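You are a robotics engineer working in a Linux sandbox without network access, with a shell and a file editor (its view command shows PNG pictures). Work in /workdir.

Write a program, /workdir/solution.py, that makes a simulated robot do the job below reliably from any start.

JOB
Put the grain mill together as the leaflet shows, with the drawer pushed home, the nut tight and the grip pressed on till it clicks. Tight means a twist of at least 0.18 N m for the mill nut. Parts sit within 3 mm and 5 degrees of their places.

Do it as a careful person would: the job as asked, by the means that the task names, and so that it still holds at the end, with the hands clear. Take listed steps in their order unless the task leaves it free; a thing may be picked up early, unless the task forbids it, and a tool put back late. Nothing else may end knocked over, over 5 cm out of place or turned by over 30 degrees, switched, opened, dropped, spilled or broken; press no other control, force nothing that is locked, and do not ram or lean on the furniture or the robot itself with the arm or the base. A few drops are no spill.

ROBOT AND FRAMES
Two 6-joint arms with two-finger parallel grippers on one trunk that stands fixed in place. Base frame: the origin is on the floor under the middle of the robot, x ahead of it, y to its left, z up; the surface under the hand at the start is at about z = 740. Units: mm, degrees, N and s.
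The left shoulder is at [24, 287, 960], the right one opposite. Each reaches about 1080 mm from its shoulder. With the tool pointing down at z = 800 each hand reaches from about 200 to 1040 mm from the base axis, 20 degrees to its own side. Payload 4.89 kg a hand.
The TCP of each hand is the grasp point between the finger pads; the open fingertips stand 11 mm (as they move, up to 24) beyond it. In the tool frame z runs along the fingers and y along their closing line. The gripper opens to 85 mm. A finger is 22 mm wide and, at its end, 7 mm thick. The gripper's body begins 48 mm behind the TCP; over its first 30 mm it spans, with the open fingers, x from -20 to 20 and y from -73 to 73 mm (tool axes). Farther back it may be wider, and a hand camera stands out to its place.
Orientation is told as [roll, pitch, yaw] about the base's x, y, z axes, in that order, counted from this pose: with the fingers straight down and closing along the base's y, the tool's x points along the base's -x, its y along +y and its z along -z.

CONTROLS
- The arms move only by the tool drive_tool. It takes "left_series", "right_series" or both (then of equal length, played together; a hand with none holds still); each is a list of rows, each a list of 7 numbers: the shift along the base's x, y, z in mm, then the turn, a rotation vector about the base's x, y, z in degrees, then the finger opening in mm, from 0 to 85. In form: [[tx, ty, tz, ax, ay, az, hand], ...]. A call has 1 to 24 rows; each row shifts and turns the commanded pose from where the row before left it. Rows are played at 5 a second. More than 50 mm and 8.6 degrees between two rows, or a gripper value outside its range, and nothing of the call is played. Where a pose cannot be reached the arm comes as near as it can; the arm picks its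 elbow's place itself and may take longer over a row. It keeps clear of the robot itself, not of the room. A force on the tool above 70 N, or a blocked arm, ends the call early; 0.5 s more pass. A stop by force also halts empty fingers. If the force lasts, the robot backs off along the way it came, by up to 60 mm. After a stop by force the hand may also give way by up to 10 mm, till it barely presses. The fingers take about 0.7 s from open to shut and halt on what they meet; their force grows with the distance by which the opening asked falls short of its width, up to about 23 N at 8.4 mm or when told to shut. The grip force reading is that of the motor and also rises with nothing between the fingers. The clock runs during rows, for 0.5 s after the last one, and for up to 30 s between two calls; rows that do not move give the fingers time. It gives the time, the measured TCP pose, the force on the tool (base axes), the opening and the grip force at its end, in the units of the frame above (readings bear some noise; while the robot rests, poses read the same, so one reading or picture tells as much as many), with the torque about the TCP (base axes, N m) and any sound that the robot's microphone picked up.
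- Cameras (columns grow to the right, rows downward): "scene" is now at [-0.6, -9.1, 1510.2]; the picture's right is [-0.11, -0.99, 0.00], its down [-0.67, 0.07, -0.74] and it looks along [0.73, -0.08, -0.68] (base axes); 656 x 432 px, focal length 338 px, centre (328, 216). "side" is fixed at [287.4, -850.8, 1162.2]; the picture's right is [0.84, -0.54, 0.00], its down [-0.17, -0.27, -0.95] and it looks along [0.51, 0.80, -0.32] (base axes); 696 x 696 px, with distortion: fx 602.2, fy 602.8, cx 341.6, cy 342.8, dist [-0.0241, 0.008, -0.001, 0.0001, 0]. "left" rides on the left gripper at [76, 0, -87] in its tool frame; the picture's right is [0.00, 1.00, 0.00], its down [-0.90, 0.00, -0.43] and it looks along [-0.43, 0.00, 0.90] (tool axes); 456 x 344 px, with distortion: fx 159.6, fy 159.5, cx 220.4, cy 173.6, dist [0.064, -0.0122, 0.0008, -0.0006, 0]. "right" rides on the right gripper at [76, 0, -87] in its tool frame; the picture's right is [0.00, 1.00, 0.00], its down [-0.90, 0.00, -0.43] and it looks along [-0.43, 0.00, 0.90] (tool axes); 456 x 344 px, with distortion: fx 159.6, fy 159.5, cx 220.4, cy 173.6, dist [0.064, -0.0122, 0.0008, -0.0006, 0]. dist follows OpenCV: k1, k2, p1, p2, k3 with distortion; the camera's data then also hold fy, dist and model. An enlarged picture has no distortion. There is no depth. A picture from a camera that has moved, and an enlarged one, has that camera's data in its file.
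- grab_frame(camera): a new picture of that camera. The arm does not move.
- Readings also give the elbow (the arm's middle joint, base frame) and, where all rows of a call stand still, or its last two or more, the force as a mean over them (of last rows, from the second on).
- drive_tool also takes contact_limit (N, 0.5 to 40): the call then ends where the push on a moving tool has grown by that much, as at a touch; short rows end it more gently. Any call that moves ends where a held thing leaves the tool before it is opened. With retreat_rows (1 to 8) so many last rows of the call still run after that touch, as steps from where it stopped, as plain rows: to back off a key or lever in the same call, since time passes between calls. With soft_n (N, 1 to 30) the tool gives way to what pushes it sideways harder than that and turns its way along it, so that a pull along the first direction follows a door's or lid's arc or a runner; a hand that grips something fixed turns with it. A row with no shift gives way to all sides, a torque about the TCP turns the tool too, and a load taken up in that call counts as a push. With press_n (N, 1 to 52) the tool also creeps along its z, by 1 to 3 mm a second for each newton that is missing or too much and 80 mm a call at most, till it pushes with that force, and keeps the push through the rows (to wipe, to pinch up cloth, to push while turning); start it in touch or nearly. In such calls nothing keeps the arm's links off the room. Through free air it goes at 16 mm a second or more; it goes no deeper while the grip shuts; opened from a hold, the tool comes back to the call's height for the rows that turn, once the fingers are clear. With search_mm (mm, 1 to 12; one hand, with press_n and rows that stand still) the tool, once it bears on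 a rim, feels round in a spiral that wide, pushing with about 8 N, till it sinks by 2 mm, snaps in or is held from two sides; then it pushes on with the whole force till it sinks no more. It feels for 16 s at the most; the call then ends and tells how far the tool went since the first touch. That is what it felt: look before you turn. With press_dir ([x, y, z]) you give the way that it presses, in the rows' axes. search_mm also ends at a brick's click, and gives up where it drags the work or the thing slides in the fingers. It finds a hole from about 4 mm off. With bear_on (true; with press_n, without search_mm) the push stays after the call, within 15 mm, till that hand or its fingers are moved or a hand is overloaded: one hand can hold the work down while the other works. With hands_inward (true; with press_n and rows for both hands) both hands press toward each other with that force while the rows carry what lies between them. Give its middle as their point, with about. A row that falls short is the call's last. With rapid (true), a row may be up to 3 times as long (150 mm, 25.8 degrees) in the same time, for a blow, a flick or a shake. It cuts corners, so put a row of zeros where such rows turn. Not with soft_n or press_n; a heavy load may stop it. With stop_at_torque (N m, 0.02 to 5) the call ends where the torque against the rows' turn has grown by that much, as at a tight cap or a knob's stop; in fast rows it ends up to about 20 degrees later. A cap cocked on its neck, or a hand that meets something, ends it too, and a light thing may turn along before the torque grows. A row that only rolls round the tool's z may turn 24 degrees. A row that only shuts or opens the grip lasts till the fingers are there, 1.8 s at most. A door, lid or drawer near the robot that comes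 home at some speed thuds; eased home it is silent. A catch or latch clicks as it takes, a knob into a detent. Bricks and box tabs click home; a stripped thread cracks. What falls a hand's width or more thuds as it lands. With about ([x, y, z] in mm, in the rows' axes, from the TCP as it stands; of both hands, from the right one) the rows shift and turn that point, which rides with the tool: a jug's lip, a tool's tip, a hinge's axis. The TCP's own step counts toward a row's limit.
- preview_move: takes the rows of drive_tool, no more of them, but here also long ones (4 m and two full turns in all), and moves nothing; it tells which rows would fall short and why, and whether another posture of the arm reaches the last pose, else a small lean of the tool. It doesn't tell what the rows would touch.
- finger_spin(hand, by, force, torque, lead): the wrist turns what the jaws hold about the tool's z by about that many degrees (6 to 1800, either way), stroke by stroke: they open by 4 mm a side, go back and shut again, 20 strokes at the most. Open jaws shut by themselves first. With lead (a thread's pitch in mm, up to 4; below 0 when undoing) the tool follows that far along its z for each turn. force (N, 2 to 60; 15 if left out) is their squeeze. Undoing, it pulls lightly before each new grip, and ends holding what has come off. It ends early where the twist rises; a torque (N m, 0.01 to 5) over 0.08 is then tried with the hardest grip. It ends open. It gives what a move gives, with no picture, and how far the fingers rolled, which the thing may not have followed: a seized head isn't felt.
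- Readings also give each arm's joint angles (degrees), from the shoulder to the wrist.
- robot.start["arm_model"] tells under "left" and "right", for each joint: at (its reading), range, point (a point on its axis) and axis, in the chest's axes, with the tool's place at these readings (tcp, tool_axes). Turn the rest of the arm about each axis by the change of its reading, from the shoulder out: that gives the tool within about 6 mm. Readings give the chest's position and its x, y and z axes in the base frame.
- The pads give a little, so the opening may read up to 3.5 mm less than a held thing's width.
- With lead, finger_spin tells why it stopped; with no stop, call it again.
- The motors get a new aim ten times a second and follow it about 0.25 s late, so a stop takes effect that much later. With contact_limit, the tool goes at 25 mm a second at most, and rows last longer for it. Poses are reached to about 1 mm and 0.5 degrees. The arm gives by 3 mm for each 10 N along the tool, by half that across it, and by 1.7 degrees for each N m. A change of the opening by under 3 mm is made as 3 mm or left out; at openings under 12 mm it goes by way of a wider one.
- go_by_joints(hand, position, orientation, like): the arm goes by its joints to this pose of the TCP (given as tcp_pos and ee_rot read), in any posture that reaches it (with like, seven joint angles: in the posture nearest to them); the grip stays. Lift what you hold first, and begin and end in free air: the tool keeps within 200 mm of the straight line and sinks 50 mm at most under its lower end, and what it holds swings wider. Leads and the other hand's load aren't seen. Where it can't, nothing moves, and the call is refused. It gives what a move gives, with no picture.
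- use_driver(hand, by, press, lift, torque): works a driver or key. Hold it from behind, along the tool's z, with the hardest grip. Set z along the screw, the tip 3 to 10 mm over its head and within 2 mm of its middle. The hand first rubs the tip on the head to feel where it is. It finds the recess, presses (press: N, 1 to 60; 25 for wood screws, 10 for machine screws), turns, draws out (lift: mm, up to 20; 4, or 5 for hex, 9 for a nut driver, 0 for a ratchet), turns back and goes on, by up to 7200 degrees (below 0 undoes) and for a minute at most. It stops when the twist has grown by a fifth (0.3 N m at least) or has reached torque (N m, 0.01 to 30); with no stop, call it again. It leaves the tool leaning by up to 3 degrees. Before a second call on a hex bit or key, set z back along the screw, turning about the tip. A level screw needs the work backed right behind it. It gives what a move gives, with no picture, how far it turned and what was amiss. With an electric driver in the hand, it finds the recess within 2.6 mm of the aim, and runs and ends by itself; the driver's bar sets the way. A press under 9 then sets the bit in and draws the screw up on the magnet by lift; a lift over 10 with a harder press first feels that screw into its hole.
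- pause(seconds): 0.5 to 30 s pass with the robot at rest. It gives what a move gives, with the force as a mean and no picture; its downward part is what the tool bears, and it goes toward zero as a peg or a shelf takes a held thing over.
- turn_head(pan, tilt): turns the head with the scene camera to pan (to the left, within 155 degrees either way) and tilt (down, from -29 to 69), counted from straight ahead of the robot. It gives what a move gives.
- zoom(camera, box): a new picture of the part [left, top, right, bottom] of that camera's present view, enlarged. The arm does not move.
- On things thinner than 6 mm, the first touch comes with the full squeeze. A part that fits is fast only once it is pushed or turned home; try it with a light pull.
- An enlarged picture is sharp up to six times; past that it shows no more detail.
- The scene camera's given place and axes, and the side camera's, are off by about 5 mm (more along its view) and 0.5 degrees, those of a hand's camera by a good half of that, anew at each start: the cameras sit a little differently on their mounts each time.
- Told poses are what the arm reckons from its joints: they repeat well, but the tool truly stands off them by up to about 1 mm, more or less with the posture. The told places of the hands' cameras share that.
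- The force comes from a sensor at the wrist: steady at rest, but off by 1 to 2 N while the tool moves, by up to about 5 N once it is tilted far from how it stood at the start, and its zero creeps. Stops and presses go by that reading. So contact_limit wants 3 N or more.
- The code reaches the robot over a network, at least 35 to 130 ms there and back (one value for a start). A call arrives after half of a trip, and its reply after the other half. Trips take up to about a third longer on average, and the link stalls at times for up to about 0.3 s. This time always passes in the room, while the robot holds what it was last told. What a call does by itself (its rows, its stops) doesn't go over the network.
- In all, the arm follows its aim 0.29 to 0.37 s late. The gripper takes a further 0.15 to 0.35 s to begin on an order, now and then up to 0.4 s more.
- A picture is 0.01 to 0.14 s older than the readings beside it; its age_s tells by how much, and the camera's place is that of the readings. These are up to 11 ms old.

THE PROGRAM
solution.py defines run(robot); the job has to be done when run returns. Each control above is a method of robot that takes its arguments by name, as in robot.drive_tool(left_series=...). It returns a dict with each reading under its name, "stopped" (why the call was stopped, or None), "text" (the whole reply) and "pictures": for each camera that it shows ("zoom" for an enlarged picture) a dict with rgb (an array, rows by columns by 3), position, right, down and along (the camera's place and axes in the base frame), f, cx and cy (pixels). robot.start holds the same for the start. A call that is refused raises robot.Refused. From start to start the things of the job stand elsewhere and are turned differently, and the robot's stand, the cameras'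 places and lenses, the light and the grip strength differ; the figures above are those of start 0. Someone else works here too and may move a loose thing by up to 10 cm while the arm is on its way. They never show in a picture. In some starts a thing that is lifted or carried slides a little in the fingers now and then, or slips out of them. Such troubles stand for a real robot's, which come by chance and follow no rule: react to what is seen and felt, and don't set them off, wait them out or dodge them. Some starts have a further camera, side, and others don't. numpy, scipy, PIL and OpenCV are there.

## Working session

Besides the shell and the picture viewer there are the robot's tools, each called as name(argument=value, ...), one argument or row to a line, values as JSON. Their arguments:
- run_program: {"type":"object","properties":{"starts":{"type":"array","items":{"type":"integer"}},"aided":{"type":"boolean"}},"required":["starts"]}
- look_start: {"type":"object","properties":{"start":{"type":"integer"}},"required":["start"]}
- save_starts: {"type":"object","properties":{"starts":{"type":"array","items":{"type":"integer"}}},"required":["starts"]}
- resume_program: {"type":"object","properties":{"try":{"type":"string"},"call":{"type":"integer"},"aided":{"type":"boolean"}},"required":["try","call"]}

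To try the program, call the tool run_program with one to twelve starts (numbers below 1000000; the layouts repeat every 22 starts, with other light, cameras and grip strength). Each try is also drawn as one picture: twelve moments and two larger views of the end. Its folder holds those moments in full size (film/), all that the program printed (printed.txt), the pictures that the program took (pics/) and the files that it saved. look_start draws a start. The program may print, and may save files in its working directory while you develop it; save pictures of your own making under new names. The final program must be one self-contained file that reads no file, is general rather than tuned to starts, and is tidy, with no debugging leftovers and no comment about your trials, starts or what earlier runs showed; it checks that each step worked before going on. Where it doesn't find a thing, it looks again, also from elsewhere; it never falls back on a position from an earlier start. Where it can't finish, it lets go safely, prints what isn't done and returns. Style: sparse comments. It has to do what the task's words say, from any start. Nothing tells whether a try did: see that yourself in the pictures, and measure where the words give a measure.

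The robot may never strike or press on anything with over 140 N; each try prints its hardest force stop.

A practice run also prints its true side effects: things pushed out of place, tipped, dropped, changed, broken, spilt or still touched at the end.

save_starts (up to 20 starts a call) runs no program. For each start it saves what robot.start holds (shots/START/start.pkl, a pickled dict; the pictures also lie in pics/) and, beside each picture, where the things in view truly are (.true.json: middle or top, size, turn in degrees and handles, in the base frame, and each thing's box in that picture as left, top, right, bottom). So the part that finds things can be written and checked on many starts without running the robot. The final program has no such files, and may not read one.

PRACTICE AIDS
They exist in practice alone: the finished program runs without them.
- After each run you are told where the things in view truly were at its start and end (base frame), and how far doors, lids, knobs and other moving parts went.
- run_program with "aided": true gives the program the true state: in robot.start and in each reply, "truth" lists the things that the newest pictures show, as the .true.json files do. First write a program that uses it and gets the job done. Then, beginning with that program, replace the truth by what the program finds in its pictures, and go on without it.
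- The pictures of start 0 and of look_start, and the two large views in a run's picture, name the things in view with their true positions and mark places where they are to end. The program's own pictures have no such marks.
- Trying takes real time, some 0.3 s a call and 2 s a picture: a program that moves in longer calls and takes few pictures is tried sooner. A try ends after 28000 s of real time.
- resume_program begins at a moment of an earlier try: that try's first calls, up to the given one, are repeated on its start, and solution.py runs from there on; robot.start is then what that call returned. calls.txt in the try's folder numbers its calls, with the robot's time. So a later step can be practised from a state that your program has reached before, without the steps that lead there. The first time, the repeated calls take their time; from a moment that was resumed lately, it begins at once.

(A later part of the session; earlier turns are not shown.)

```bash
cd /workdir; cat src/cc_find.py src/d_arm.py
```

```text
# Warmth, greenness, lightness and grain of each paint against the table top: usual values, and how far they stray.
PAINTS = {'board': ((-0.21, 0.01, -0.65, 0.02), (0.09, 0.025, 0.35, 0.15)),
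          'brass': ((1.05, 0.33, -0.6, 0.2), (0.4, 0.14, 0.8, 0.4)),
          'cream': ((0.15, 0.045, -0.3, 0.04), (0.07, 0.025, 0.5, 0.2)),
          'granite': ((0.04, -0.012, -0.45, 0.18), (0.1, 0.03, 0.45, 0.07)),
          'iron': ((-0.09, 0.05, -1.0, 0.08), (0.1, 0.03, 0.45, 0.3)),
          'paper': ((0.0, -0.01, 0.0, 0.05), (0.1, 0.04, 0.4, 0.3)),
          'steel': ((-0.06, -0.01, -0.2, 0.2), (0.1, 0.03, 0.7, 0.25)),
          'wood': ((0.48, 0.04, -0.4, 0.08), (0.16, 0.06, 0.7, 0.3)),
          'dark': ((0.0, 0.0, -2.0, 0.2), (1.0, 1.0, 1.0, 1.0))}
EDGE_BINS = 12


def blurred(image, sigma):
    return cv2.GaussianBlur(image.astype(np.float32), (0, 0), sigma)


def as_bytes(shares):
    return (shares * 255).astype(np.uint8)


class Overview(View):
    """Pictures from one place, joined as if taken straight down, with maps of edges and of each paint."""

    def __init__(self, views, extent=480.0):
        eye = views[0].pose[:3, 3]
        frame, f = shift(*eye) @ turn('x', 180), eye[2] - TABLE
        maps, corners = [], []
        for v in views:
            lens = np.array([[v.f, 0, v.centre[0]], [0, v.f, v.centre[1]], [0, 0, 1]])
            maps.append(lens @ v.pose[:3, :3].T @ frame[:3, :3])
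            rays = np.array([(x, y, 1) for x in (0, v.width) for y in (0, v.height)]) @ np.linalg.inv(maps[-1]).T
            corners.append(np.clip(f * rays[:, :2] / np.maximum(rays[:, 2:], 0.05), -extent, extent))
        low, size = np.vstack(corners).min(0), np.ceil(np.ptp(np.vstack(corners), axis=0)).astype(int) + 1
        to_ray = np.array([[1 / f, 0, low[0] / f], [0, 1 / f, low[1] / f], [0, 0, 1]])
        total, weight = np.zeros((size[1], size[0], 3), np.float32), np.full((size[1], size[0]), 1e-6, np.float32)
        for v, M in zip(views, maps):
            share = np.minimum(cv2.distanceTransform(v.clear_pixels(), cv2.DIST_L2, 3), 30)
            share, rgb = (cv2.warpPerspective(im, M @ to_ray, tuple(size), flags=cv2.INTER_LINEAR | cv2.WARP_INVERSE_MAP)
                          for im in (share, blurred(v.rgb, max(0.3, 0.35 * v.f / f))))
            total, weight = total + rgb * share[..., None], weight + share
        self.valid = cv2.erode((weight > 0.5).astype(np.uint8), np.ones((7, 7), np.uint8), borderValue=0) > 0
        picture = dict(rgb=(total / weight[..., None]).astype(np.uint8), f=f, cx=-low[0] - PIXEL_SHIFT,
                       cy=-low[1] - PIXEL_SHIFT, position=eye, right=frame[:3, 0], down=frame[:3, 1], along=frame[:3, 2])
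        super().__init__(picture, 'down', {'down': np.eye(4)})
        self.paints, self.edges, self.free = self.paint_maps(), self.edge_maps(), self.valid.copy()
        self.blank = cv2.distanceTransform((~self.valid | (self.edges.max(0) < 50)).astype(np.uint8), cv2.DIST_L2, 3)

    def within(self, uv, margin=3):
        return super().within(uv, margin) & self.valid[self.index(uv)]

    def paint_maps(self):
        logs = np.log(blurred(self.rgb, 1.0) + 4)
        light = logs.mean(2)
        table = np.median(logs[self.valid & (light > np.percentile(light[self.valid], 45))], 0)
        r, g, b = np.moveaxis(logs - table, 2, 0)
        grain = np.sqrt(np.maximum(blurred(light ** 2, 3) - blurred(light, 3) ** 2, 0))
        traits = r - b, g - (r + b) / 2, (r + g + b) / 3, grain
        return np.stack([as_bytes((1 + sum(((t - m) / s) ** 2 for t, m, s in zip(traits, *paint)) / 6) ** -3)
                         for paint in PAINTS.values()])

    def edge_maps(self):
        xx = yy = xy = 0
        grey = self.tone.mean(2)
        for layer in [grey] + [self.tone[..., k] - grey for k in range(3)]:
            gx, gy = (cv2.Sobel(layer, cv2.CV_32F, *d, scale=1 / 8) for d in ((1, 0), (0, 1)))
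            xx, yy, xy = xx + blurred(gx * gx, 1), yy + blurred(gy * gy, 1), xy + blurred(gx * gy, 1)
        maps = []
        for a in np.arange(EDGE_BINS, dtype=np.float32) * 2 * np.pi / EDGE_BINS:
            along = np.maximum((xx - yy) * np.cos(a) + 2 * xy * np.sin(a), 0) / (xx + yy + FAINT_EDGE ** 2)
            maps.append(as_bytes(blurred(cv2.dilate(along ** 2, np.ones((3, 3), np.uint8)), 1.3)))
        return np.stack(maps)

    def spots(self, paint, height, step, radius):
        """Grid cells over the table where the paint shows at that height, with edges nearby."""
        shows = (self.paints[list(PAINTS).index(paint)] > 115) & self.free & (self.blank < radius)
        rows, columns = np.nonzero(shows[::2, ::2])
        rays = (2 * np.c_[columns, rows] - self.centre) / self.f * [1, -1]
        return np.round((self.pose[:2, 3] + rays * (self.pose[2, 3] - height)) / step).astype(int)

    def tally(self, shape, rest, places):
        """Paint found, paint in sight, edges found and edges in sight, with the shape at each of the places."""
        R, eye = rest[:3, :3], (self.pose[:3, 3] - places).astype(np.float32)

        def look(points):
            rays = points.astype(np.float32) - eye[:, None]
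            at = self.index(self.centre.astype(np.float32) + rays[..., :2] / rays[..., 2:] * np.float32([-self.f, self.f]))
            return at, rays, self.free[at]

        def facing(points, normals):
            return np.maximum(unit(eye) @ normals.T, 0) * (eye @ normals.T > (points * normals).sum(1))

        skin, dots = shape.exposed(rest)
        points, normals = apply(rest, shape.skin[skin]), shape.normals[shape.skin_face[skin]] @ R.T
        at, _, free = look(points)
        weight = free * facing(points, normals) / len(skin)
        paints = np.array([list(PAINTS).index(p) for p in shape.paint[shape.skin_face[skin]]])
        result = [(self.paints[(paints, *at)] * weight).sum(1) / 255, weight.sum(1)]

        points, t = apply(rest, shape.dots[dots]), (shape.tangents[dots] @ R.T).astype(np.float32)
        at, rays, free = look(points)
        sides = shape.sides[dots] @ R.T
        grazing = np.abs(unit(eye) @ sides.mean(1).T) < 0.3
        weight = free * np.where(shape.sharp[dots], facing(points, sides[:, 0]) + facing(points, sides[:, 1]) > 0, grazing) / len(dots)
        run = t[:, :2] - rays[..., :2] * t[:, 2:] / rays[..., 2:]
        bins = np.round(np.arctan2(run[..., 0], run[..., 1]) * EDGE_BINS / np.pi).astype(int) % EDGE_BINS
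        return np.array(result + [(self.edges[(bins, *at)] * weight).sum(1) / 255, weight.sum(1)])

    def paint_shown(self, shape, pose, others):
        """How much of the shape's surface is in sight, and how much of that has the right paint."""
        q, normals = self.local(apply(pose, shape.skin[:500])), shape.normals[shape.skin_face[:500]] @ pose[:3, :3].T
        area = -np.einsum('ij,ij->i', unit(q), normals @ self.pose[:3, :3])
        index = np.flatnonzero((area > 0.1) & self.within(self.pixels(q)))
        index = index[~hidden(self.pose, q[index], [(shape, pose), *others])]
        paints = np.array([list(PAINTS).index(p) for p in shape.paint[shape.skin_face[index]]], int)
        right = self.paints[(paints, *self.index(self.pixels(q[index])))] / 255
        return np.array([right @ area[index], area[index].sum()]) / len(q)


def resting(shape, attitude):
    return shift(z=-apply(attitude, shape.tris.reshape(-1, 3))[:, 2].min()) @ attitude


# How each thing is sought: the paint that gives it away, that paint's height and its distance from the thing's
# anchor, the turns to try, and the attitudes, with the anchor at the origin.
Look = namedtuple('Look', 'paint height reach turns attitudes')
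LEVEL = [np.eye(4)]
ON_FLOOR = (4, 4, 0.05, 0.02, 0.02, 4)
LOOKS = {'board': Look('board', 8, 40, range(0, 180, 4), LEVEL),
         'housing': Look('wood', 80, 40, range(0, 360, 6), LEVEL),
         'leaflet': Look('iron', 45, 20, range(-120, -59, 2), [shift(-121, 76)]),
         'hopper': Look('cream', 70, 20, [0], LEVEL),
         'drawer': Look('wood', 30, 15, range(0, 360, 6), [shift(y=-45)]),
         'runner': Look('granite', 24, 12, [0, 20, 40], LEVEL),
         'bed stone': Look('granite', 24, 6, [0], LEVEL),
         'crank': Look('iron', 20, 6, range(0, 360, 5), [shift(48)]),
         'nut': Look('brass', 20, 6, [0], LEVEL),
         'grip': Look('wood', 24, 6, range(0, 360, 20), [turn('y', 78) @ shift(z=-25)]),
         'washer': Look('steel', 16, 6, [0], LEVEL)}


def judge(shape, pose, overviews, others, spread):
    """Fits a guess to the overviews; returns how well paint and edges agree, and the pose."""
    pose, share = fit(shape, pose, overviews, spread, (3.5, 2.2, 1.4), others)
    right, seen = sum(o.paint_shown(shape, pose, others) for o in overviews)
    return np.sqrt(right / (seen + 0.02)) * share, pose


def search(name, overviews, others, allowed=None, keep=6):
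    """The pose of a thing that agrees best with the overviews, and how well. `others` bear it or hide it."""
    shape, look = SHAPES[name], LOOKS[name]
    step = 3.0 if shape.radius < 40 else 6.0 if name == 'board' else 4.0
    for o in overviews:
        o.free = o.valid & ~o.silhouette([(s, T) for s, T in others if s.high[2] > 2 * BOARD], 1)
    cells = np.vstack([o.spots(look.paint, TABLE + look.height, step, shape.radius) for o in overviews])
    if not len(cells):
        return 0.0, None
    pad = int(look.reach / step)
    grid = np.zeros(np.ptp(cells, axis=0) + 2 * pad + 1, np.uint8)
    grid[tuple((cells - cells.min(0) + pad).T)] = 1
    cells = np.argwhere(Relief.widened(grid, pad)) + cells.min(0) - pad
    floor = Relief(others)
    places = np.c_[cells * step, floor.under(cells * step)]
    if shape.radius < 110:
        places = np.unique(np.vstack([places, np.c_[cells * step, floor.wide[-1][floor.cells(places)]]]).round(1), axis=0)
    places = places[(places[:, 2] < TABLE + 3 * BOARD) & (True if allowed is None else allowed(places))]
    if not len(places):
        return 0.0, None

    def scores(rest, where):
        chunks = np.array_split(where, len(where) // 1500 + 1)
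        right, seen, found, edges = np.hstack([sum(o.tally(shape, rest, c) for o in overviews) for c in chunks])
        return np.sqrt(right / (seen + 0.1)), found / (edges + 0.1)

    rests = [turn('z', a) @ resting(shape, T) for T in look.attitudes for a in look.turns]
    if len(places) * len(rests) > 30000 and np.ptp(look.turns) > 90:
        rough = np.max([scores(rest, places)[0] for rest in rests[::len(rests) // 8]], 0)
        places = places[np.argsort(-rough)[:900]]
    table = np.array([np.prod(scores(rest, places), 0) for rest in rests])
    guesses = []
    for k in np.argsort(-table, axis=None)[:3000]:
        guess = shift(*places[k % len(places)]) @ rests[k // len(places)]
        if all(distance(guess, T) > 7 or np.linalg.norm(twist_between(guess, T)) > 45 for T in guesses):
            guesses.append(guess)
            if len(guesses) == keep:
                break
    score, pose = max((judge(shape, T, overviews, others, ON_FLOOR) for T in guesses), key=lambda r: r[0])
    if shape.radius < 110:
        for start in (pose, shift(z=5) @ pose):
            askew, other = judge(shape, start, overviews, others, (4, 4, 2, 3, 3, 4))
            if askew > 1.12 * score:
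                score, pose = askew / 1.12, other
    return score, pose


def shade(view, points):
    uv = view.pixels(view.local(points)).astype(np.float32)
    return np.log(cv2.remap(view.tone.mean(2), uv.reshape(len(uv), -1, 2), None, cv2.INTER_LINEAR,
                            borderMode=cv2.BORDER_REPLICATE)).reshape(uv.shape[:-1])


def furrows_aligned(pose, views):
    """The bed stone's pose, turned so that its furrows match; they repeat every 30 degrees."""
    def lines(*offsets):
        line = [(x, y, 20) for x in np.linspace(9, 24, 12) for y in offsets]
        return np.concatenate([apply(turn('z', a), line) for a in range(0, 360, 30)])

    poses = np.array([pose @ turn('z', a) for a in np.arange(-15, 15, 0.5)])
    contrast = sum(shade(v, placed(poses, lines(3.6, 6.1))).mean(1) - shade(v, placed(poses, lines(4.5, 5.2))).mean(1) for v in views)
    return poses[np.argmax(contrast)]


def notch_evidence(pose, view, others):
    """For each of the six ways the slot may run: how much darker its mouth is than the stone, and how well it shows."""
    def wall(places):
        return np.array([(np.sqrt(29.1 ** 2 - y ** 2), y, z) for y, z in places])

    inside = wall(itertools.product(np.linspace(-2.7, 2.7, 7), (1.6, 2.3, 3, 3.7)))
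    around_it = wall([*itertools.product((-5, -4.4, 4.4, 5), (1.5, 2.5, 3.5, 4.5)), *itertools.product(np.linspace(-4, 4, 9), (5.6, 6.2))])
    dark, shown = np.zeros(6), np.zeros(6)
    for k in range(12):
        T = pose @ turn('z', 30 * k)
        q = view.local(apply(T, around_it))
        facing = unit(view.pose[:3, 3] - apply(T, (29, 0, 2))) @ T[:3, 0]
        if facing > 0.3 and view.within(view.pixels(q)).all() and not hidden(view.pose, q, others + view.blockers).any():
            tries = np.array([T @ turn('z', a) @ shift(z=z) for a in (-1.2, 0, 1.2) for z in (-0.6, 0, 0.6)])
            step = np.percentile(shade(view, placed(tries, around_it)), 25, 1) - np.percentile(shade(view, placed(tries, inside)), 75, 1)
            dark[k % 6], shown[k % 6] = step.max(), facing
    return dark, shown
# ---------------------------------------------------------------- the robot's body

DOWN = turn('y', 180)
CAMERA = shift(76, 0, -87) @ turn('y', -25.5) @ turn('z', 90)
JOINT_LOW = np.array([-100, -60, 14, -50, 14, -173.0])
JOINT_HIGH = np.array([100, 100, 155, 260, 166, 173.0])


def fingertip(opening):
    return 11 + 0.93 * (np.sqrt(57 ** 2 - (opening / 2 - 5) ** 2) - 42.9)


def gripper_shape(opening):
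    tip, gap = fingertip(opening), opening / 2
    knuckle = np.array([np.interp(opening, [0, 40, 85], v) for v in ([53, 59, 64], [-60, -73, -84])])
    s = Shape()

    def link(a, b, half, width):
        across = half * unit([a[1] - b[1], b[0] - a[0]])
        reach = half * unit(np.subtract(b, a))
        s.prism([a - reach - across, b + reach - across, b + reach + across, a - reach + across], -width, width, 'dark')

    side_on = np.array([[0, 0, 1, 0], [1, 0, 0, 0], [0, 1, 0, 0], [0, 0, 0, 1.0]])
    for half_turn in (0, 180):
        s.at(turn('z', half_turn))
        s.prism([(-11, gap), (11, gap), (11, gap + 7), (-11, gap + 7)], tip - 38, tip - 2, 'dark')
        s.box(-9, 9, gap, gap + 7, tip - 2, tip, 'dark').box(-7.5, 7.5, gap + 7, gap + 13, tip - 38, tip - 6, 'dark')
        s.at(turn('z', half_turn) @ side_on)
        link((gap + 8, tip - 41), (gap + 24, tip - 46), 7, 14)
        link((gap + 24, tip - 46), knuckle, 7, 14)
        link((gap + 8, tip - 41), (13, -75), 6, 19.5)
    s.at(side_on).prism([(-41, -100), (41, -100), (41, -78), (15, -47), (-15, -47), (-41, -78)], -18, 18, 'dark')
    s.at(np.eye(4)).lathe([(0, -200), (39, -200), (39, -97), (0, -97)], 'dark', 16)
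    s.box(-55, -32, -20, 20, -119, -80, 'dark')
    return s.at(CAMERA).box(-14, 14, -14, 14, -26, -0.5, 'dark').box(-6, 6, 14, 60, -26, -10, 'dark').done(6)


class Gripper:
    """The hand's outline at an opening, as a shape and as points on it."""
    made = {}

    def __init__(self, opening):
        self.shape = gripper_shape(opening)
        points = np.vstack([self.shape.dots, self.shape.skin])
        cell = np.where(points[:, 2:] > -25, 5.0, 11.0)
        keys = np.c_[np.floor(points / cell), cell]
        self.points = points[np.unique(keys, axis=0, return_index=True)[1]]
        self.is_finger = self.points[:, 2] > fingertip(opening) - 34

    @classmethod
    def at(cls, opening):
        opening = int(np.clip(round(opening), 0, 85))
        if opening not in cls.made:
            cls.made[opening] = cls(opening)
        return cls.made[opening]


class Arm:
    """Kinematics of one arm, elbow up. Poses and joint sets may come in stacks."""

    def __init__(self, start, side):
        model = start['arm_model'][side]
        points, across = np.array(model['point']), np.array(model['axis'][1])
        flat = points - np.outer(points @ across, across)
        self.sign = -1.0 if side == 'left' else 1.0
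        self.shoulder = points[0] + start['chest position']
        self.upper, self.fore = np.linalg.norm(flat[3] - flat[1]), np.linalg.norm(flat[4] - flat[3])
        self.wrist = abs((points[6] - points[4]) @ np.array(model['axis'][5]))
        self.offset = (points[6] - points[0]) @ across
        self.tool = abs((np.array(model['tcp']) - points[5]) @ np.array(model['axis'][6]))

    @staticmethod
    def plane(bearing):
        c, s, zero = np.cos(bearing), np.sin(bearing), np.zeros_like(bearing)
        return np.stack([c, s, zero], -1), np.stack([-s, c, zero], -1)

    def joints(self, T):
        """Joint angles for the poses; NaN where out of reach."""
        x, z = T[..., :3, 0], T[..., :3, 2]
        w = T[..., :3, 3] - self.tool * z - self.shoulder
        with np.errstate(invalid='ignore'):
            bearing = np.arctan2(w[..., 1], w[..., 0]) - np.arcsin(self.offset / np.hypot(w[..., 0], w[..., 1]))
            u, v = self.plane(bearing)
            a = unit(np.cross(z, v))
            r, h = ((w - self.wrist * a) * u).sum(-1), (w - self.wrist * a)[..., 2]
            elbow = np.arccos((r ** 2 + h ** 2 - self.upper ** 2 - self.fore ** 2) / (2 * self.upper * self.fore))
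        lift = np.arctan2(r, h) - np.arctan2(self.fore * np.sin(elbow), self.upper + self.fore * np.cos(elbow))
        pitch = lift + elbow + np.arctan2(a[..., 2], (a * u).sum(-1))
        swing = np.arccos(np.clip(self.sign * (z * v).sum(-1), -1, 1))
        roll = np.arctan2(-(np.cross(a, x) * z).sum(-1), -(a * x).sum(-1))
        return np.degrees(np.stack([self.sign * bearing, lift, elbow, pitch, swing, self.sign * roll], -1))

    def links(self, q):
        bearing, lift, elbow, pitch, swing, roll = np.moveaxis(np.radians(q), -1, 0)[..., None]
        u, v = self.plane(self.sign * bearing[..., 0])
        knee = self.shoulder + self.upper * (np.sin(lift) * u + np.cos(lift) * UP)
        end = knee + self.fore * (np.sin(lift + elbow) * u + np.cos(lift + elbow) * UP)
        a = np.cos(pitch - lift - elbow) * u + np.sin(pitch - lift - elbow) * UP
        z = np.sin(swing) * np.cross(v, a) + self.sign * np.cos(swing) * v
        x = -np.cos(roll) * a - np.sin(self.sign * roll) * np.cross(z, a)
        return knee, end, v, a, x, z

    def pose(self, q):
        _, end, v, a, x, z = self.links(q)
        T = np.zeros(np.shape(q)[:-1] + (4, 4))
        T[..., :3, :] = np.stack([x, np.cross(z, x), z, end + self.offset * v + self.wrist * a + self.tool * z], -1)
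        T[..., 3, 3] = 1
        return T

    def balls(self, q):
        """Centres of balls of radius BALL that cover the forearm and the wrist."""
        knee, end, v, a, _, z = self.links(q)
        first = end + self.offset * v
        second = first + self.wrist * a
        rods = ((knee, end, 8), (end - 25 * self.sign * v, first, 5), (first - 25 * a, second, 4),
                (second - 25 * z, second + 40 * z, 3))
        return np.stack([p + (e - p) * t for p, e, n in rods for t in np.linspace(0, 1, n)], -2)

    @staticmethod
    def slack(q):
        return np.nan_to_num(np.minimum(q - JOINT_LOW, JOINT_HIGH - q).min(-1), nan=-1.0)


BALL = 52.0


class Relief:
    """Height map of the table's things, widened by a few margins, for clearance tests."""
    CELL, ORIGIN, SIZE = 1.5, np.array([150.0, -900.0]), (800, 1200)
    MARGINS = (2.0, 5.0, 10.0, 20.0)

    def __init__(self, things):
        height = np.full(self.SIZE, TABLE, np.float32)
        tris = np.vstack([np.empty((0, 3, 3))] + [apply(T, s.tris[s.normals @ T[2, :3] > 1e-3]) for s, T in things])
        cells = np.round((tris[..., 1::-1] - self.ORIGIN[::-1]) / self.CELL * 16).astype(np.int32)
        tops = tris[..., 2].max(1)
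        for i in np.argsort(tops):
            cv2.fillConvexPoly(height, cells[i], float(tops[i]), cv2.LINE_8, 4)
        self.height = height

    @cached_property
    def wide(self):
        return [self.widened(self.height, m / self.CELL) for m in self.MARGINS]

    @cached_property
    def domes(self):
        coarse = cv2.dilate(self.height, np.ones((5, 5), np.uint8))[::4, ::4]
        return np.max([self.widened(coarse, r / (4 * self.CELL)) + np.sqrt(BALL ** 2 - max(r - 12, 0) ** 2)
                       for r in (24, 36, 48, 60)], 0)

    @staticmethod
    def widened(height, cells):
        size = 2 * max(1, round(cells)) + 1
        return cv2.dilate(height, cv2.getStructuringElement(cv2.MORPH_ELLIPSE, (size, size)))

    def cells(self, points, step=1):
        ij = np.nan_to_num((points[..., :2] - self.ORIGIN) / (self.CELL * step) + 0.5).astype(int)
        return np.clip(ij[..., 0], 0, self.SIZE[0] // step - 1), np.clip(ij[..., 1], 0, self.SIZE[1] // step - 1)

    def under(self, points):
        return self.height[self.cells(points)]

    def room(self, points, lift=1.0):
        """The widest margin that each stack of points keeps; `lift` scales the margin asked for below them."""
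        ij, room = self.cells(points), np.zeros(points.shape[:-2])
        if not points.shape[-2]:
            return room + self.MARGINS[-1]
        for margin, height in zip(self.MARGINS, self.wide):
            room = np.where((points[..., 2] - height[ij]).min(-1) >= max(lift * margin, 0.7), margin, room)
        return room

    def ball_room(self, centres):
        return (centres[..., 2] - self.domes[self.cells(centres, 4)]).min(-1)


def placed(T, points):
    return points @ np.swapaxes(T[..., :3, :3], -1, -2) + T[..., None, :3, 3]
```

```bash
cd /workdir; cat src/e_hand.py src/ee_grasp.py src/f_cell.py
```

```text
# ---------------------------------------------------------------- moving and looking

class Setback(Exception):
    """A step did not go as meant; it may be tried again."""


class Hand:
    def __init__(self, cell, side):
        self.cell, self.side = cell, side
        self.arm = Arm(cell.robot.start, side)
        self.opening = min(85.0, float(self.read('grip_width')))
        self.outward = -self.arm.sign
        self.home = shift(420, 540 * self.outward, 1090) @ DOWN
        self.holds, self.hold, self.held_width = None, None, 0.0

    def read(self, name):
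        return np.array(self.cell.reading[f'{self.side}_{name}'], float)

    @property
    def pose(self):
        T = shift(*self.read('tcp_pos'))
        T[:3, :3] = Rotation.from_euler('xyz', self.read('ee_rot'), degrees=True).as_matrix()
        return T @ DOWN

    @property
    def width(self):
        return float(self.read('grip_width'))

    @property
    def parked(self):
        return distance(self.pose, self.home) < 20

    @property
    def other(self):
        return next(hand for hand in self.cell.hands if hand is not self)

    def rows(self, steps, **options):
        """Plays steps of six numbers; returns why they were cut short, or None."""
        series = [[*map(float, step), float(self.opening)] for step in steps]
        for i in range(0, len(series), 24):
            stopped = self.cell.call('drive_tool', **{f'{self.side}_series': series[i:i + 24]}, **options)['stopped']
            if stopped:
                return stopped
        return None

    def follow(self, poses, pace=45.0, **options):
        """Goes through the poses in straight pieces of at most `pace` mm a row."""
        steps, here = [], self.pose
        for T in poses:
            step = np.r_[T[:3, 3] - here[:3, 3], twist_between(here, T)]
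            count = int(max(np.linalg.norm(step[:3]) / pace, np.linalg.norm(step[3:]) / min(8.3, pace / 3.5))) + 1
            steps, here = steps + [step / count] * count, T
        return self.rows(steps, **options)

    def slide(self, offset, pace=10.0, **options):
        count = int(np.linalg.norm(offset) / pace) + 1
        return self.rows([np.r_[offset, 0, 0, 0] / count] * count, **options)

    def settle(self, goal):
        """Reaches a nearby pose closely; the joints ignore very small steps, so it comes in by a larger one."""
        aside = self.arm.pose(self.arm.joints(goal) + [0.25, -0.35, -0.2, 0.25, 0.25, 0.25])
        for _ in range(3):
            stopped = self.follow([aside, aside, goal], 25)
            if stopped:
                raise Setback(stopped)
            if distance(self.pose, goal) < 0.3:
                return

    def feel(self, offset, limit, pace=1.0):
        """Slides until something resists; returns whether it did."""
        stopped = self.slide(offset, pace, contact_limit=limit)
        log('feel', np.round(offset, 1), stopped and stopped[:17], self.pose[:3, 3].round(1), self.read('force'), self.width)  # DEV
        self.check_hold()
        return bool(stopped)

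    def sink(self, level, limit=4.0):
        """Goes down to a level, or until it bears twice at one height; returns how far above the level it is."""
        caught = np.inf
        for _ in range(25):
            left = self.pose[2, 3] - level
            quick = left > 16 and caught > left + 4
            if not self.feel(UP * -(left - 10 if quick else min(left, 16)), 8 if quick else limit, 4 if quick else 1):
                if not quick and left <= 16:
                    break
                continue
            left = self.pose[2, 3] - level
            if caught - left < 1:
                break
            caught = left
            self.slide(UP * 2.5)
        return self.pose[2, 3] - level

    def check_hold(self):
        if self.holds and self.width < 0.5 * self.held_width:
            name, self.holds = self.holds, None
            raise Setback(f'the {name} slipped out of the fingers')

    def set_fingers(self, opening):
        self.opening = float(np.clip(opening, 0, 85))
        self.rows([np.zeros(6)])

    def withdraw(self, opening, back=45.0):
        self.set_fingers(opening)
        self.slide(self.pose[:3, 2] * -back, 15)

    def reaches(self, poses, relief, slack=0.0):
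        """Which poses the arm can take with its links clear of the table's things, the trunk and the other arm."""
        q = self.arm.joints(poses)
        balls = np.nan_to_num(self.arm.balls(q))
        parked = self.other.arm.balls(self.other.arm.joints(self.other.home))
        apart = np.linalg.norm(balls[..., 7::2, None, :] - parked[7::2], axis=-1).min((-1, -2)) > 2 * BALL + 40
        trunk = (np.hypot(balls[..., 7:, 0], balls[..., 7:, 1]) > 300).all(-1)
        return (self.arm.slack(q) > slack) & (relief.ball_room(balls) > 8) & apart & trunk

    def strain(self, poses, relief, openings):
        """How awkward each pose is, with the fingers at these openings; infinite where it can't be taken."""
        cost = np.where(self.reaches(poses, relief, 1), np.maximum(14 - self.arm.slack(self.arm.joints(poses)), 0) / 7, np.inf)
        able = np.flatnonzero(np.isfinite(cost))
        room = np.full(len(able), 20.0)
        for gripper in map(Gripper.at, openings):
            room = np.minimum(room, relief.room(placed(poses[able], gripper.points[gripper.is_finger]), 0))
            room = np.minimum(room, relief.room(placed(poses[able], gripper.points[~gripper.is_finger]), 0.5))
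        cost[able] += np.interp(room, [0, 2, 5, 10, 20], [1e9, 3, 1.2, 0.4, 0])
        return np.where(cost < 1e8, cost, np.inf)

    def sweep(self, start, end, pace):
        """Poses along the straight way in joint space, one row apart."""
        start, end = self.arm.joints(start), self.arm.joints(end)
        T = self.arm.pose(np.linspace(start, end, 25))
        moved = np.linalg.norm(np.diff(T[:, :3, 3], axis=0), axis=1)
        turned = np.array([np.linalg.norm(twist_between(a, b)) for a, b in zip(T, T[1:])])
        effort = np.r_[0, np.cumsum(np.maximum(moved / pace, turned / min(8.3, pace / 3.5)) + 1e-6)] * 1.04
        share = np.interp(np.linspace(0, effort[-1], int(effort[-1]) + 2), effort, np.linspace(0, 1, 25))
        return self.arm.pose(start + share[1:, None] * (end - start))

    def body(self):
        """Points on the hand and on what it holds, in the tool's frame."""
        points = Gripper.at(self.width).points
        return np.vstack([points, apply(self.hold, SHAPES[self.holds].cloud)]) if self.holds else points

    def route(self, goal, relief, pace):
        """A clear way to the goal: out of the clutter, across, and in again."""
        points = self.body()

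        def clear(poses, margin):
            return self.reaches(poses, relief, -3).all() and relief.room(placed(poses, points)).min() >= margin

        def exits(T):
            inward = unit((self.arm.shoulder - T[:3, 3]) * [1, 1, 0])
            least = min(relief.room(apply(T, points)), 5)
            for rise, slant in [(0, 0), *itertools.product((25, 50, 90, 140, 200, 270), (0, 0.4, 1.0))]:
                way = np.array([shift(*(UP + slant * inward) * h) @ T for h in np.linspace(0, rise, rise // 20 + 1)])
                if clear(way[-1:], 10) and (rise == 0 or clear(way[1:], least)):
                    yield rise * (1 + slant), way[-1]

        pairs = sorted(itertools.product(exits(self.pose), exits(goal)), key=lambda pair: pair[0][0] + pair[1][0])
        for margin, via in itertools.product((20, 10), ([], [self.home])):
            for (_, first), (_, last) in pairs[:60]:
                stops = [first, *via, last]
                way = np.concatenate([self.sweep(a, b, pace) for a, b in zip(stops, stops[1:])])
                if clear(way, 10) and (len(way) < 4 or clear(way[1:-2], margin)):
                    return [first, first, *way, last, goal]
        raise Setback('no clear way for the arm')

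    def travel(self, goal):
        if not self.other.parked and goal is not self.home:
            self.other.travel(self.other.home)
        pace = 30.0 if self.holds else 45.0
        stopped = self.follow(self.route(goal, self.cell.relief(), pace), pace)
        self.check_hold()
        if stopped or distance(self.pose, goal) > 8:
            raise Setback(f'the arm did not get through: {stopped}')

    def view(self, box):
        reply = self.cell.robot.zoom(camera=self.side, box=[float(b) for b in box])
        return View(reply['pictures']['zoom'], self.side, self.cell.mounts, self.blockers(self.pose))

    def blockers(self, pose):
        load = [(SHAPES[self.holds], pose @ self.hold)] if self.holds else []
        return [(Gripper.at(self.width).shape, pose)] + load

    def sees(self, pose, points, things, slack=8.0):
        """Which of the points the camera would see from a pose."""
        eye = pose @ CAMERA
        q = apply(inverse(eye), points)
        return (np.abs(q[:, :2]) < q[:, 2:] * [1.1, 0.85]).all(1) & ~hidden(eye, q, things + self.blockers(pose), slack)

    def view_of(self, points, border=12.0):
        """A list with an enlarged picture of the points; empty if they are out of sight."""
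        lens = self.cell.robot.start['pictures'][self.side]
        size = np.array(lens['rgb'].shape[1::-1], float)
        q = apply(inverse(self.pose @ CAMERA @ self.cell.mounts[self.side]), points)
        q = q[q[:, 2] > 15]
        if not len(q):
            return []
        xy = q[:, :2] / q[:, 2:]
        r2 = np.minimum((xy ** 2).sum(1, keepdims=True), 3.0)
        k1, k2 = lens.get('dist', (0, 0))[:2]
        uv = [lens['cx'], lens['cy']] + lens['f'] * xy * (1 + k1 * r2 + k2 * r2 ** 2)
        low, high = np.clip(uv.min(0), 0, size), np.clip(uv.max(0), 0, size)
        if (high - low).min() <= 0:
            return []
        half = size * np.clip((((high - low) / 2 + border * lens['f'] / np.median(q[:, 2])) / size).max(), 1 / 12, 0.5)
        middle = np.clip((low + high) / 2, half, size - half)
        return [self.view([*np.maximum(middle - half, 0), *np.minimum(middle + half, size)])]

    def tiles(self):
        height, width = self.cell.robot.start['pictures'][self.side]['rgb'].shape[:2]
        return [self.view([x * width, y * height, (x + 0.35) * width, (y + 0.35) * height])
                for y in (0.02, 0.32) for x in (0.16, 0.46)]
# ---------------------------------------------------------------- grasps

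Grasp = namedtuple('Grasp', 'frame settled width opening cost')


def pinches(sites, width, gap, leans, depths, sides=(0,), cost=0.0, best_lean=0):
    """Grasps that close along each site's y: leaning about that line, tipped across it, and with the fingertips
    some depth beyond the site. A tipped grasp settles into the square one when the fingers close."""
    for site, lean, side, depth in itertools.product(sites, leans, sides, depths):
        tool = turn('y', lean) @ DOWN @ shift(z=depth - fingertip(width))
        yield Grasp(site @ turn('x', side) @ tool, site @ tool, width, min(85, width + gap),
                    cost + abs(abs(lean) - best_lean) / 15 + abs(side) / 3 + (max(depths) - depth) / 6)


def around(site, step=20):
    return [turn('z', a) @ site for a in range(0, 360, step)]


def both_ways(site):
    return [site, site @ turn('z', 180)]


GRASPS = {
    'drawer': [*pinches(both_ways(shift(0, -3.8, 46)), 7.6, 18, (0, -12, 12, -24, 24, -36, 36), (7.3,), (0, -6, 6, -12, 12))],
    'bed stone': [*pinches(around(shift(z=16), 15), 58, 20, (-40, 43), (8,), best_lean=43)],
    'runner': [*pinches(around(shift(z=58)), 23.6, 24, (0, -12, 12, -24, 24, -36, 36), (18,))],
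    'hopper': [*pinches([T for site in both_ways(shift(0, 51, 87)) for T in around(site)], 4.5, 20, (0, -10, 10, -20, 20), (7,))],
    'crank': [*pinches([T for a in (0, -12, 12) for T in both_ways(shift(z=4) @ turn('z', a))], 33.2, 18,
                       (0, -10, 10, -20, 20, -30, 30), (1, 3, 6, 9), (0, -5, 5, -10, 10, -15, 15))],
    'washer': [*pinches(around(shift(z=1.9)), 25.6, 16, (0, -10, 10, -20, 20), (-1, 0.9, 3, 5))],
    'nut': [*pinches(around(shift(z=10.6)), 30, 18, (0,), (3, 5))],
    'grip': [*pinches(both_ways(shift(z=29)), 30, 18, [a for b in range(30, 100, 8) for a in (b, -b)], (6, 9), best_lean=50)]}
PIN_GRASPS = [*pinches(both_ways(shift(CRANK_THROW, 0, 22)), 7.2, 24, (0, -15, 15, -30, 30), (6,))]
SHAFT_GRASPS = [*pinches(around(shift(z=112), 10), 7.8, 34, (-42, 42), (12,), best_lean=42)]
# Grasps that only serve to set a part aside.
SPARE_GRASPS = {'bed stone': [*pinches(around(shift(z=12)), 58, 14, (0, -20, 20), (6,))],
                'nut': [*pinches(around(shift(z=10.6)), 30, 18, (-15, 15, -30, 30), (3, 5))]}
# ---------------------------------------------------------------- what stands where

PARTS = ('drawer', 'bed stone', 'runner', 'hopper', 'crank', 'washer', 'nut', 'grip')
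UNKNOWN = Shape().box(0, 900, -800, 800, 0, SHAFT_TOP + 5, 'dark').box(180, 900, -800, 800, 0, 270, 'dark').done(200)
SURE = 0.3
MOUNT_SPREAD = (3, 3, 4, 0.3, 0.3, 0.3)


def shape_of(name):
    return SHAPES[name.split(':')[0]]


class Cell:
    """The robot, and where each thing is believed to be."""

    def __init__(self, robot):
        self.robot, self.reading = robot, robot.start
        self.mounts = {'left': np.eye(4), 'right': np.eye(4)}
        self.hands = [Hand(self, side) for side in self.mounts]
        self.poses, self.fitted, self.unexplored, self.sounds = {}, [], shift(500, 0, TABLE), ''

    def call(self, name, **arguments):
        try:
            self.reading = getattr(self.robot, name)(**arguments)
        except self.robot.Refused as refusal:
            raise Setback(str(refusal))
        self.sounds += str(self.reading.get('heard', ''))
        if self.reading.get('heard'): log('HEARD', self.reading['heard'])  # DEV
        return self.reading

    def note(self, name, pose):
        """Notes a thing's new pose; the housing takes the fitted parts along."""
        change = pose @ inverse(self.poses[name])
        for moved in [name] + self.fitted * (name == 'housing'):
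            self.poses[moved] = change @ self.poses[moved]

    def things(self, *but):
        return [(shape_of(name), T) for name, T in self.poses.items() if name not in but]

    def relief(self, *but):
        return Relief(self.things(*but) + ([] if self.unexplored is None else [(UNKNOWN, self.unexplored)]))

    def stances(self, hand, round_):
        """Places to look over the table from; each round has others."""
        x, y, spin = [(0, 0, 0), (50, -130, -20), (-60, 150, 20)][round_ % 3]
        side = hand.outward
        return [shift(590 + x, (240 + y) * side, 1080) @ turn('z', spin * side) @ DOWN,
                shift(830 + min(x, 0), (260 + y) * side, 1070) @ turn('z', spin * side) @ turn('y', -12) @ DOWN]

    def scan(self, round_):
        shots = []
        for hand in self.hands:
            for stance in self.stances(hand, round_):
                hand.travel(stance)
                shots.append(hand.tiles())
        return shots

    def calibrate(self, hand):
        """Corrects the hand camera's mount from looks at the housing with the wrist turned many ways."""
        shape, relief = SHAPES['housing'], self.relief()
        target, sight = apply(self.poses['housing'], (0, 0, 70)), turn('y', -18)[:3, 2]
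        stances = []
        for spin, lean, side in itertools.product(range(0, 360, 20), range(-40, 41, 20), (-25, 0, 25)):
            T = turn('z', spin) @ turn('x', side) @ turn('y', lean) @ DOWN
            ray, eye = T[:3, :3] @ sight, apply(T, CAMERA[:3, 3])
            if ray[2] < -0.68:
                stances.append(shift(*target + ray * (1015 + eye[2] - target[2]) / ray[2] - eye) @ T)
        stances = np.array(stances)
        stances = stances[hand.reaches(stances, relief, 8) & (relief.room(placed(stances, Gripper.at(85).points)) >= 20)]
        turns = np.einsum('aij,bij->ab', stances[:, :3, :3], stances[:, :3, :3])
        chosen = [int(turns.sum(1).argmin())]
        while len(chosen) < 5:
            chosen.append(int(turns[:, chosen].max(1).argmin()))
        views = []
        for T in sorted(stances[chosen], key=lambda T: hand.arm.joints(T)[5]):
            hand.travel(T)
            views += hand.view_of(apply(self.poses['housing'], shape.cloud))
        results = []
        for half_turn in (0, 180):
            self.mounts[hand.side] = np.eye(4)
            pose, share = fit(shape, self.poses['housing'] @ turn('z', half_turn), views, (5, 5, 0.1, 0.02, 0.02, 2),
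                              (5, 4, 3, 2, 1.2, 0.8, 0.5, 0.5), mount_spread=MOUNT_SPREAD)
            results.append((share, pose, self.mounts[hand.side]))
        share, self.poses['housing'], self.mounts[hand.side] = max(results, key=lambda r: r[0])
        log('calibrate', hand.side, round(share, 2), self.mounts[hand.side][:3, 3].round(1), err('housing', self.poses['housing']))  # DEV

    def find(self, name, overviews):
        """Looks for a thing in the overviews and notes its pose; returns how well it agreed."""
        others = self.things(name)
        boards = [T for key, T in self.poses.items() if key.startswith('board') and key != name]

        def allowed(places):
            if name.startswith('board'):
                return np.all([np.linalg.norm(places - T[:3, 3], axis=1) > 200 for T in boards]
                              + [places[:, 2] < TABLE + 1], 0)
            if name == 'leaflet':
                return (places[:, 2] < TABLE + 1) & (places[:, 0] > self.poses['housing'][0, 3])
            return True

        if name == 'rests':
            score, pose = max((fit(SHAPES[name], T @ turn('z', a), overviews, [0.01] * 6, (1.5,), others)[::-1]
                               for T in boards for a in (0, 180)), key=lambda r: r[0], default=(0.0, None))
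        else:
            score, pose = search(name.split(':')[0], overviews, others, allowed)
        if score > SURE:
            self.poses[name] = pose
        return score

    def explore(self):
        shots = self.scan(0)
        self.find('housing', [Overview(views) for views in shots])
        self.unexplored = shift(self.poses['housing'][0, 3] - 120, 0, TABLE)
        for hand in self.hands[::-1]:
            self.calibrate(hand)
        overviews = [Overview(views) for views in shots]
        for name in ('board:1', 'board:2', 'leaflet', 'hopper', 'drawer', 'runner', 'bed stone', 'rests', 'crank', 'nut', 'grip', 'washer'):
            score = self.find(name, overviews)
            log('find', name, round(score, 2), err(name, self.poses.get(name)))  # DEV
        self.unexplored = None
```

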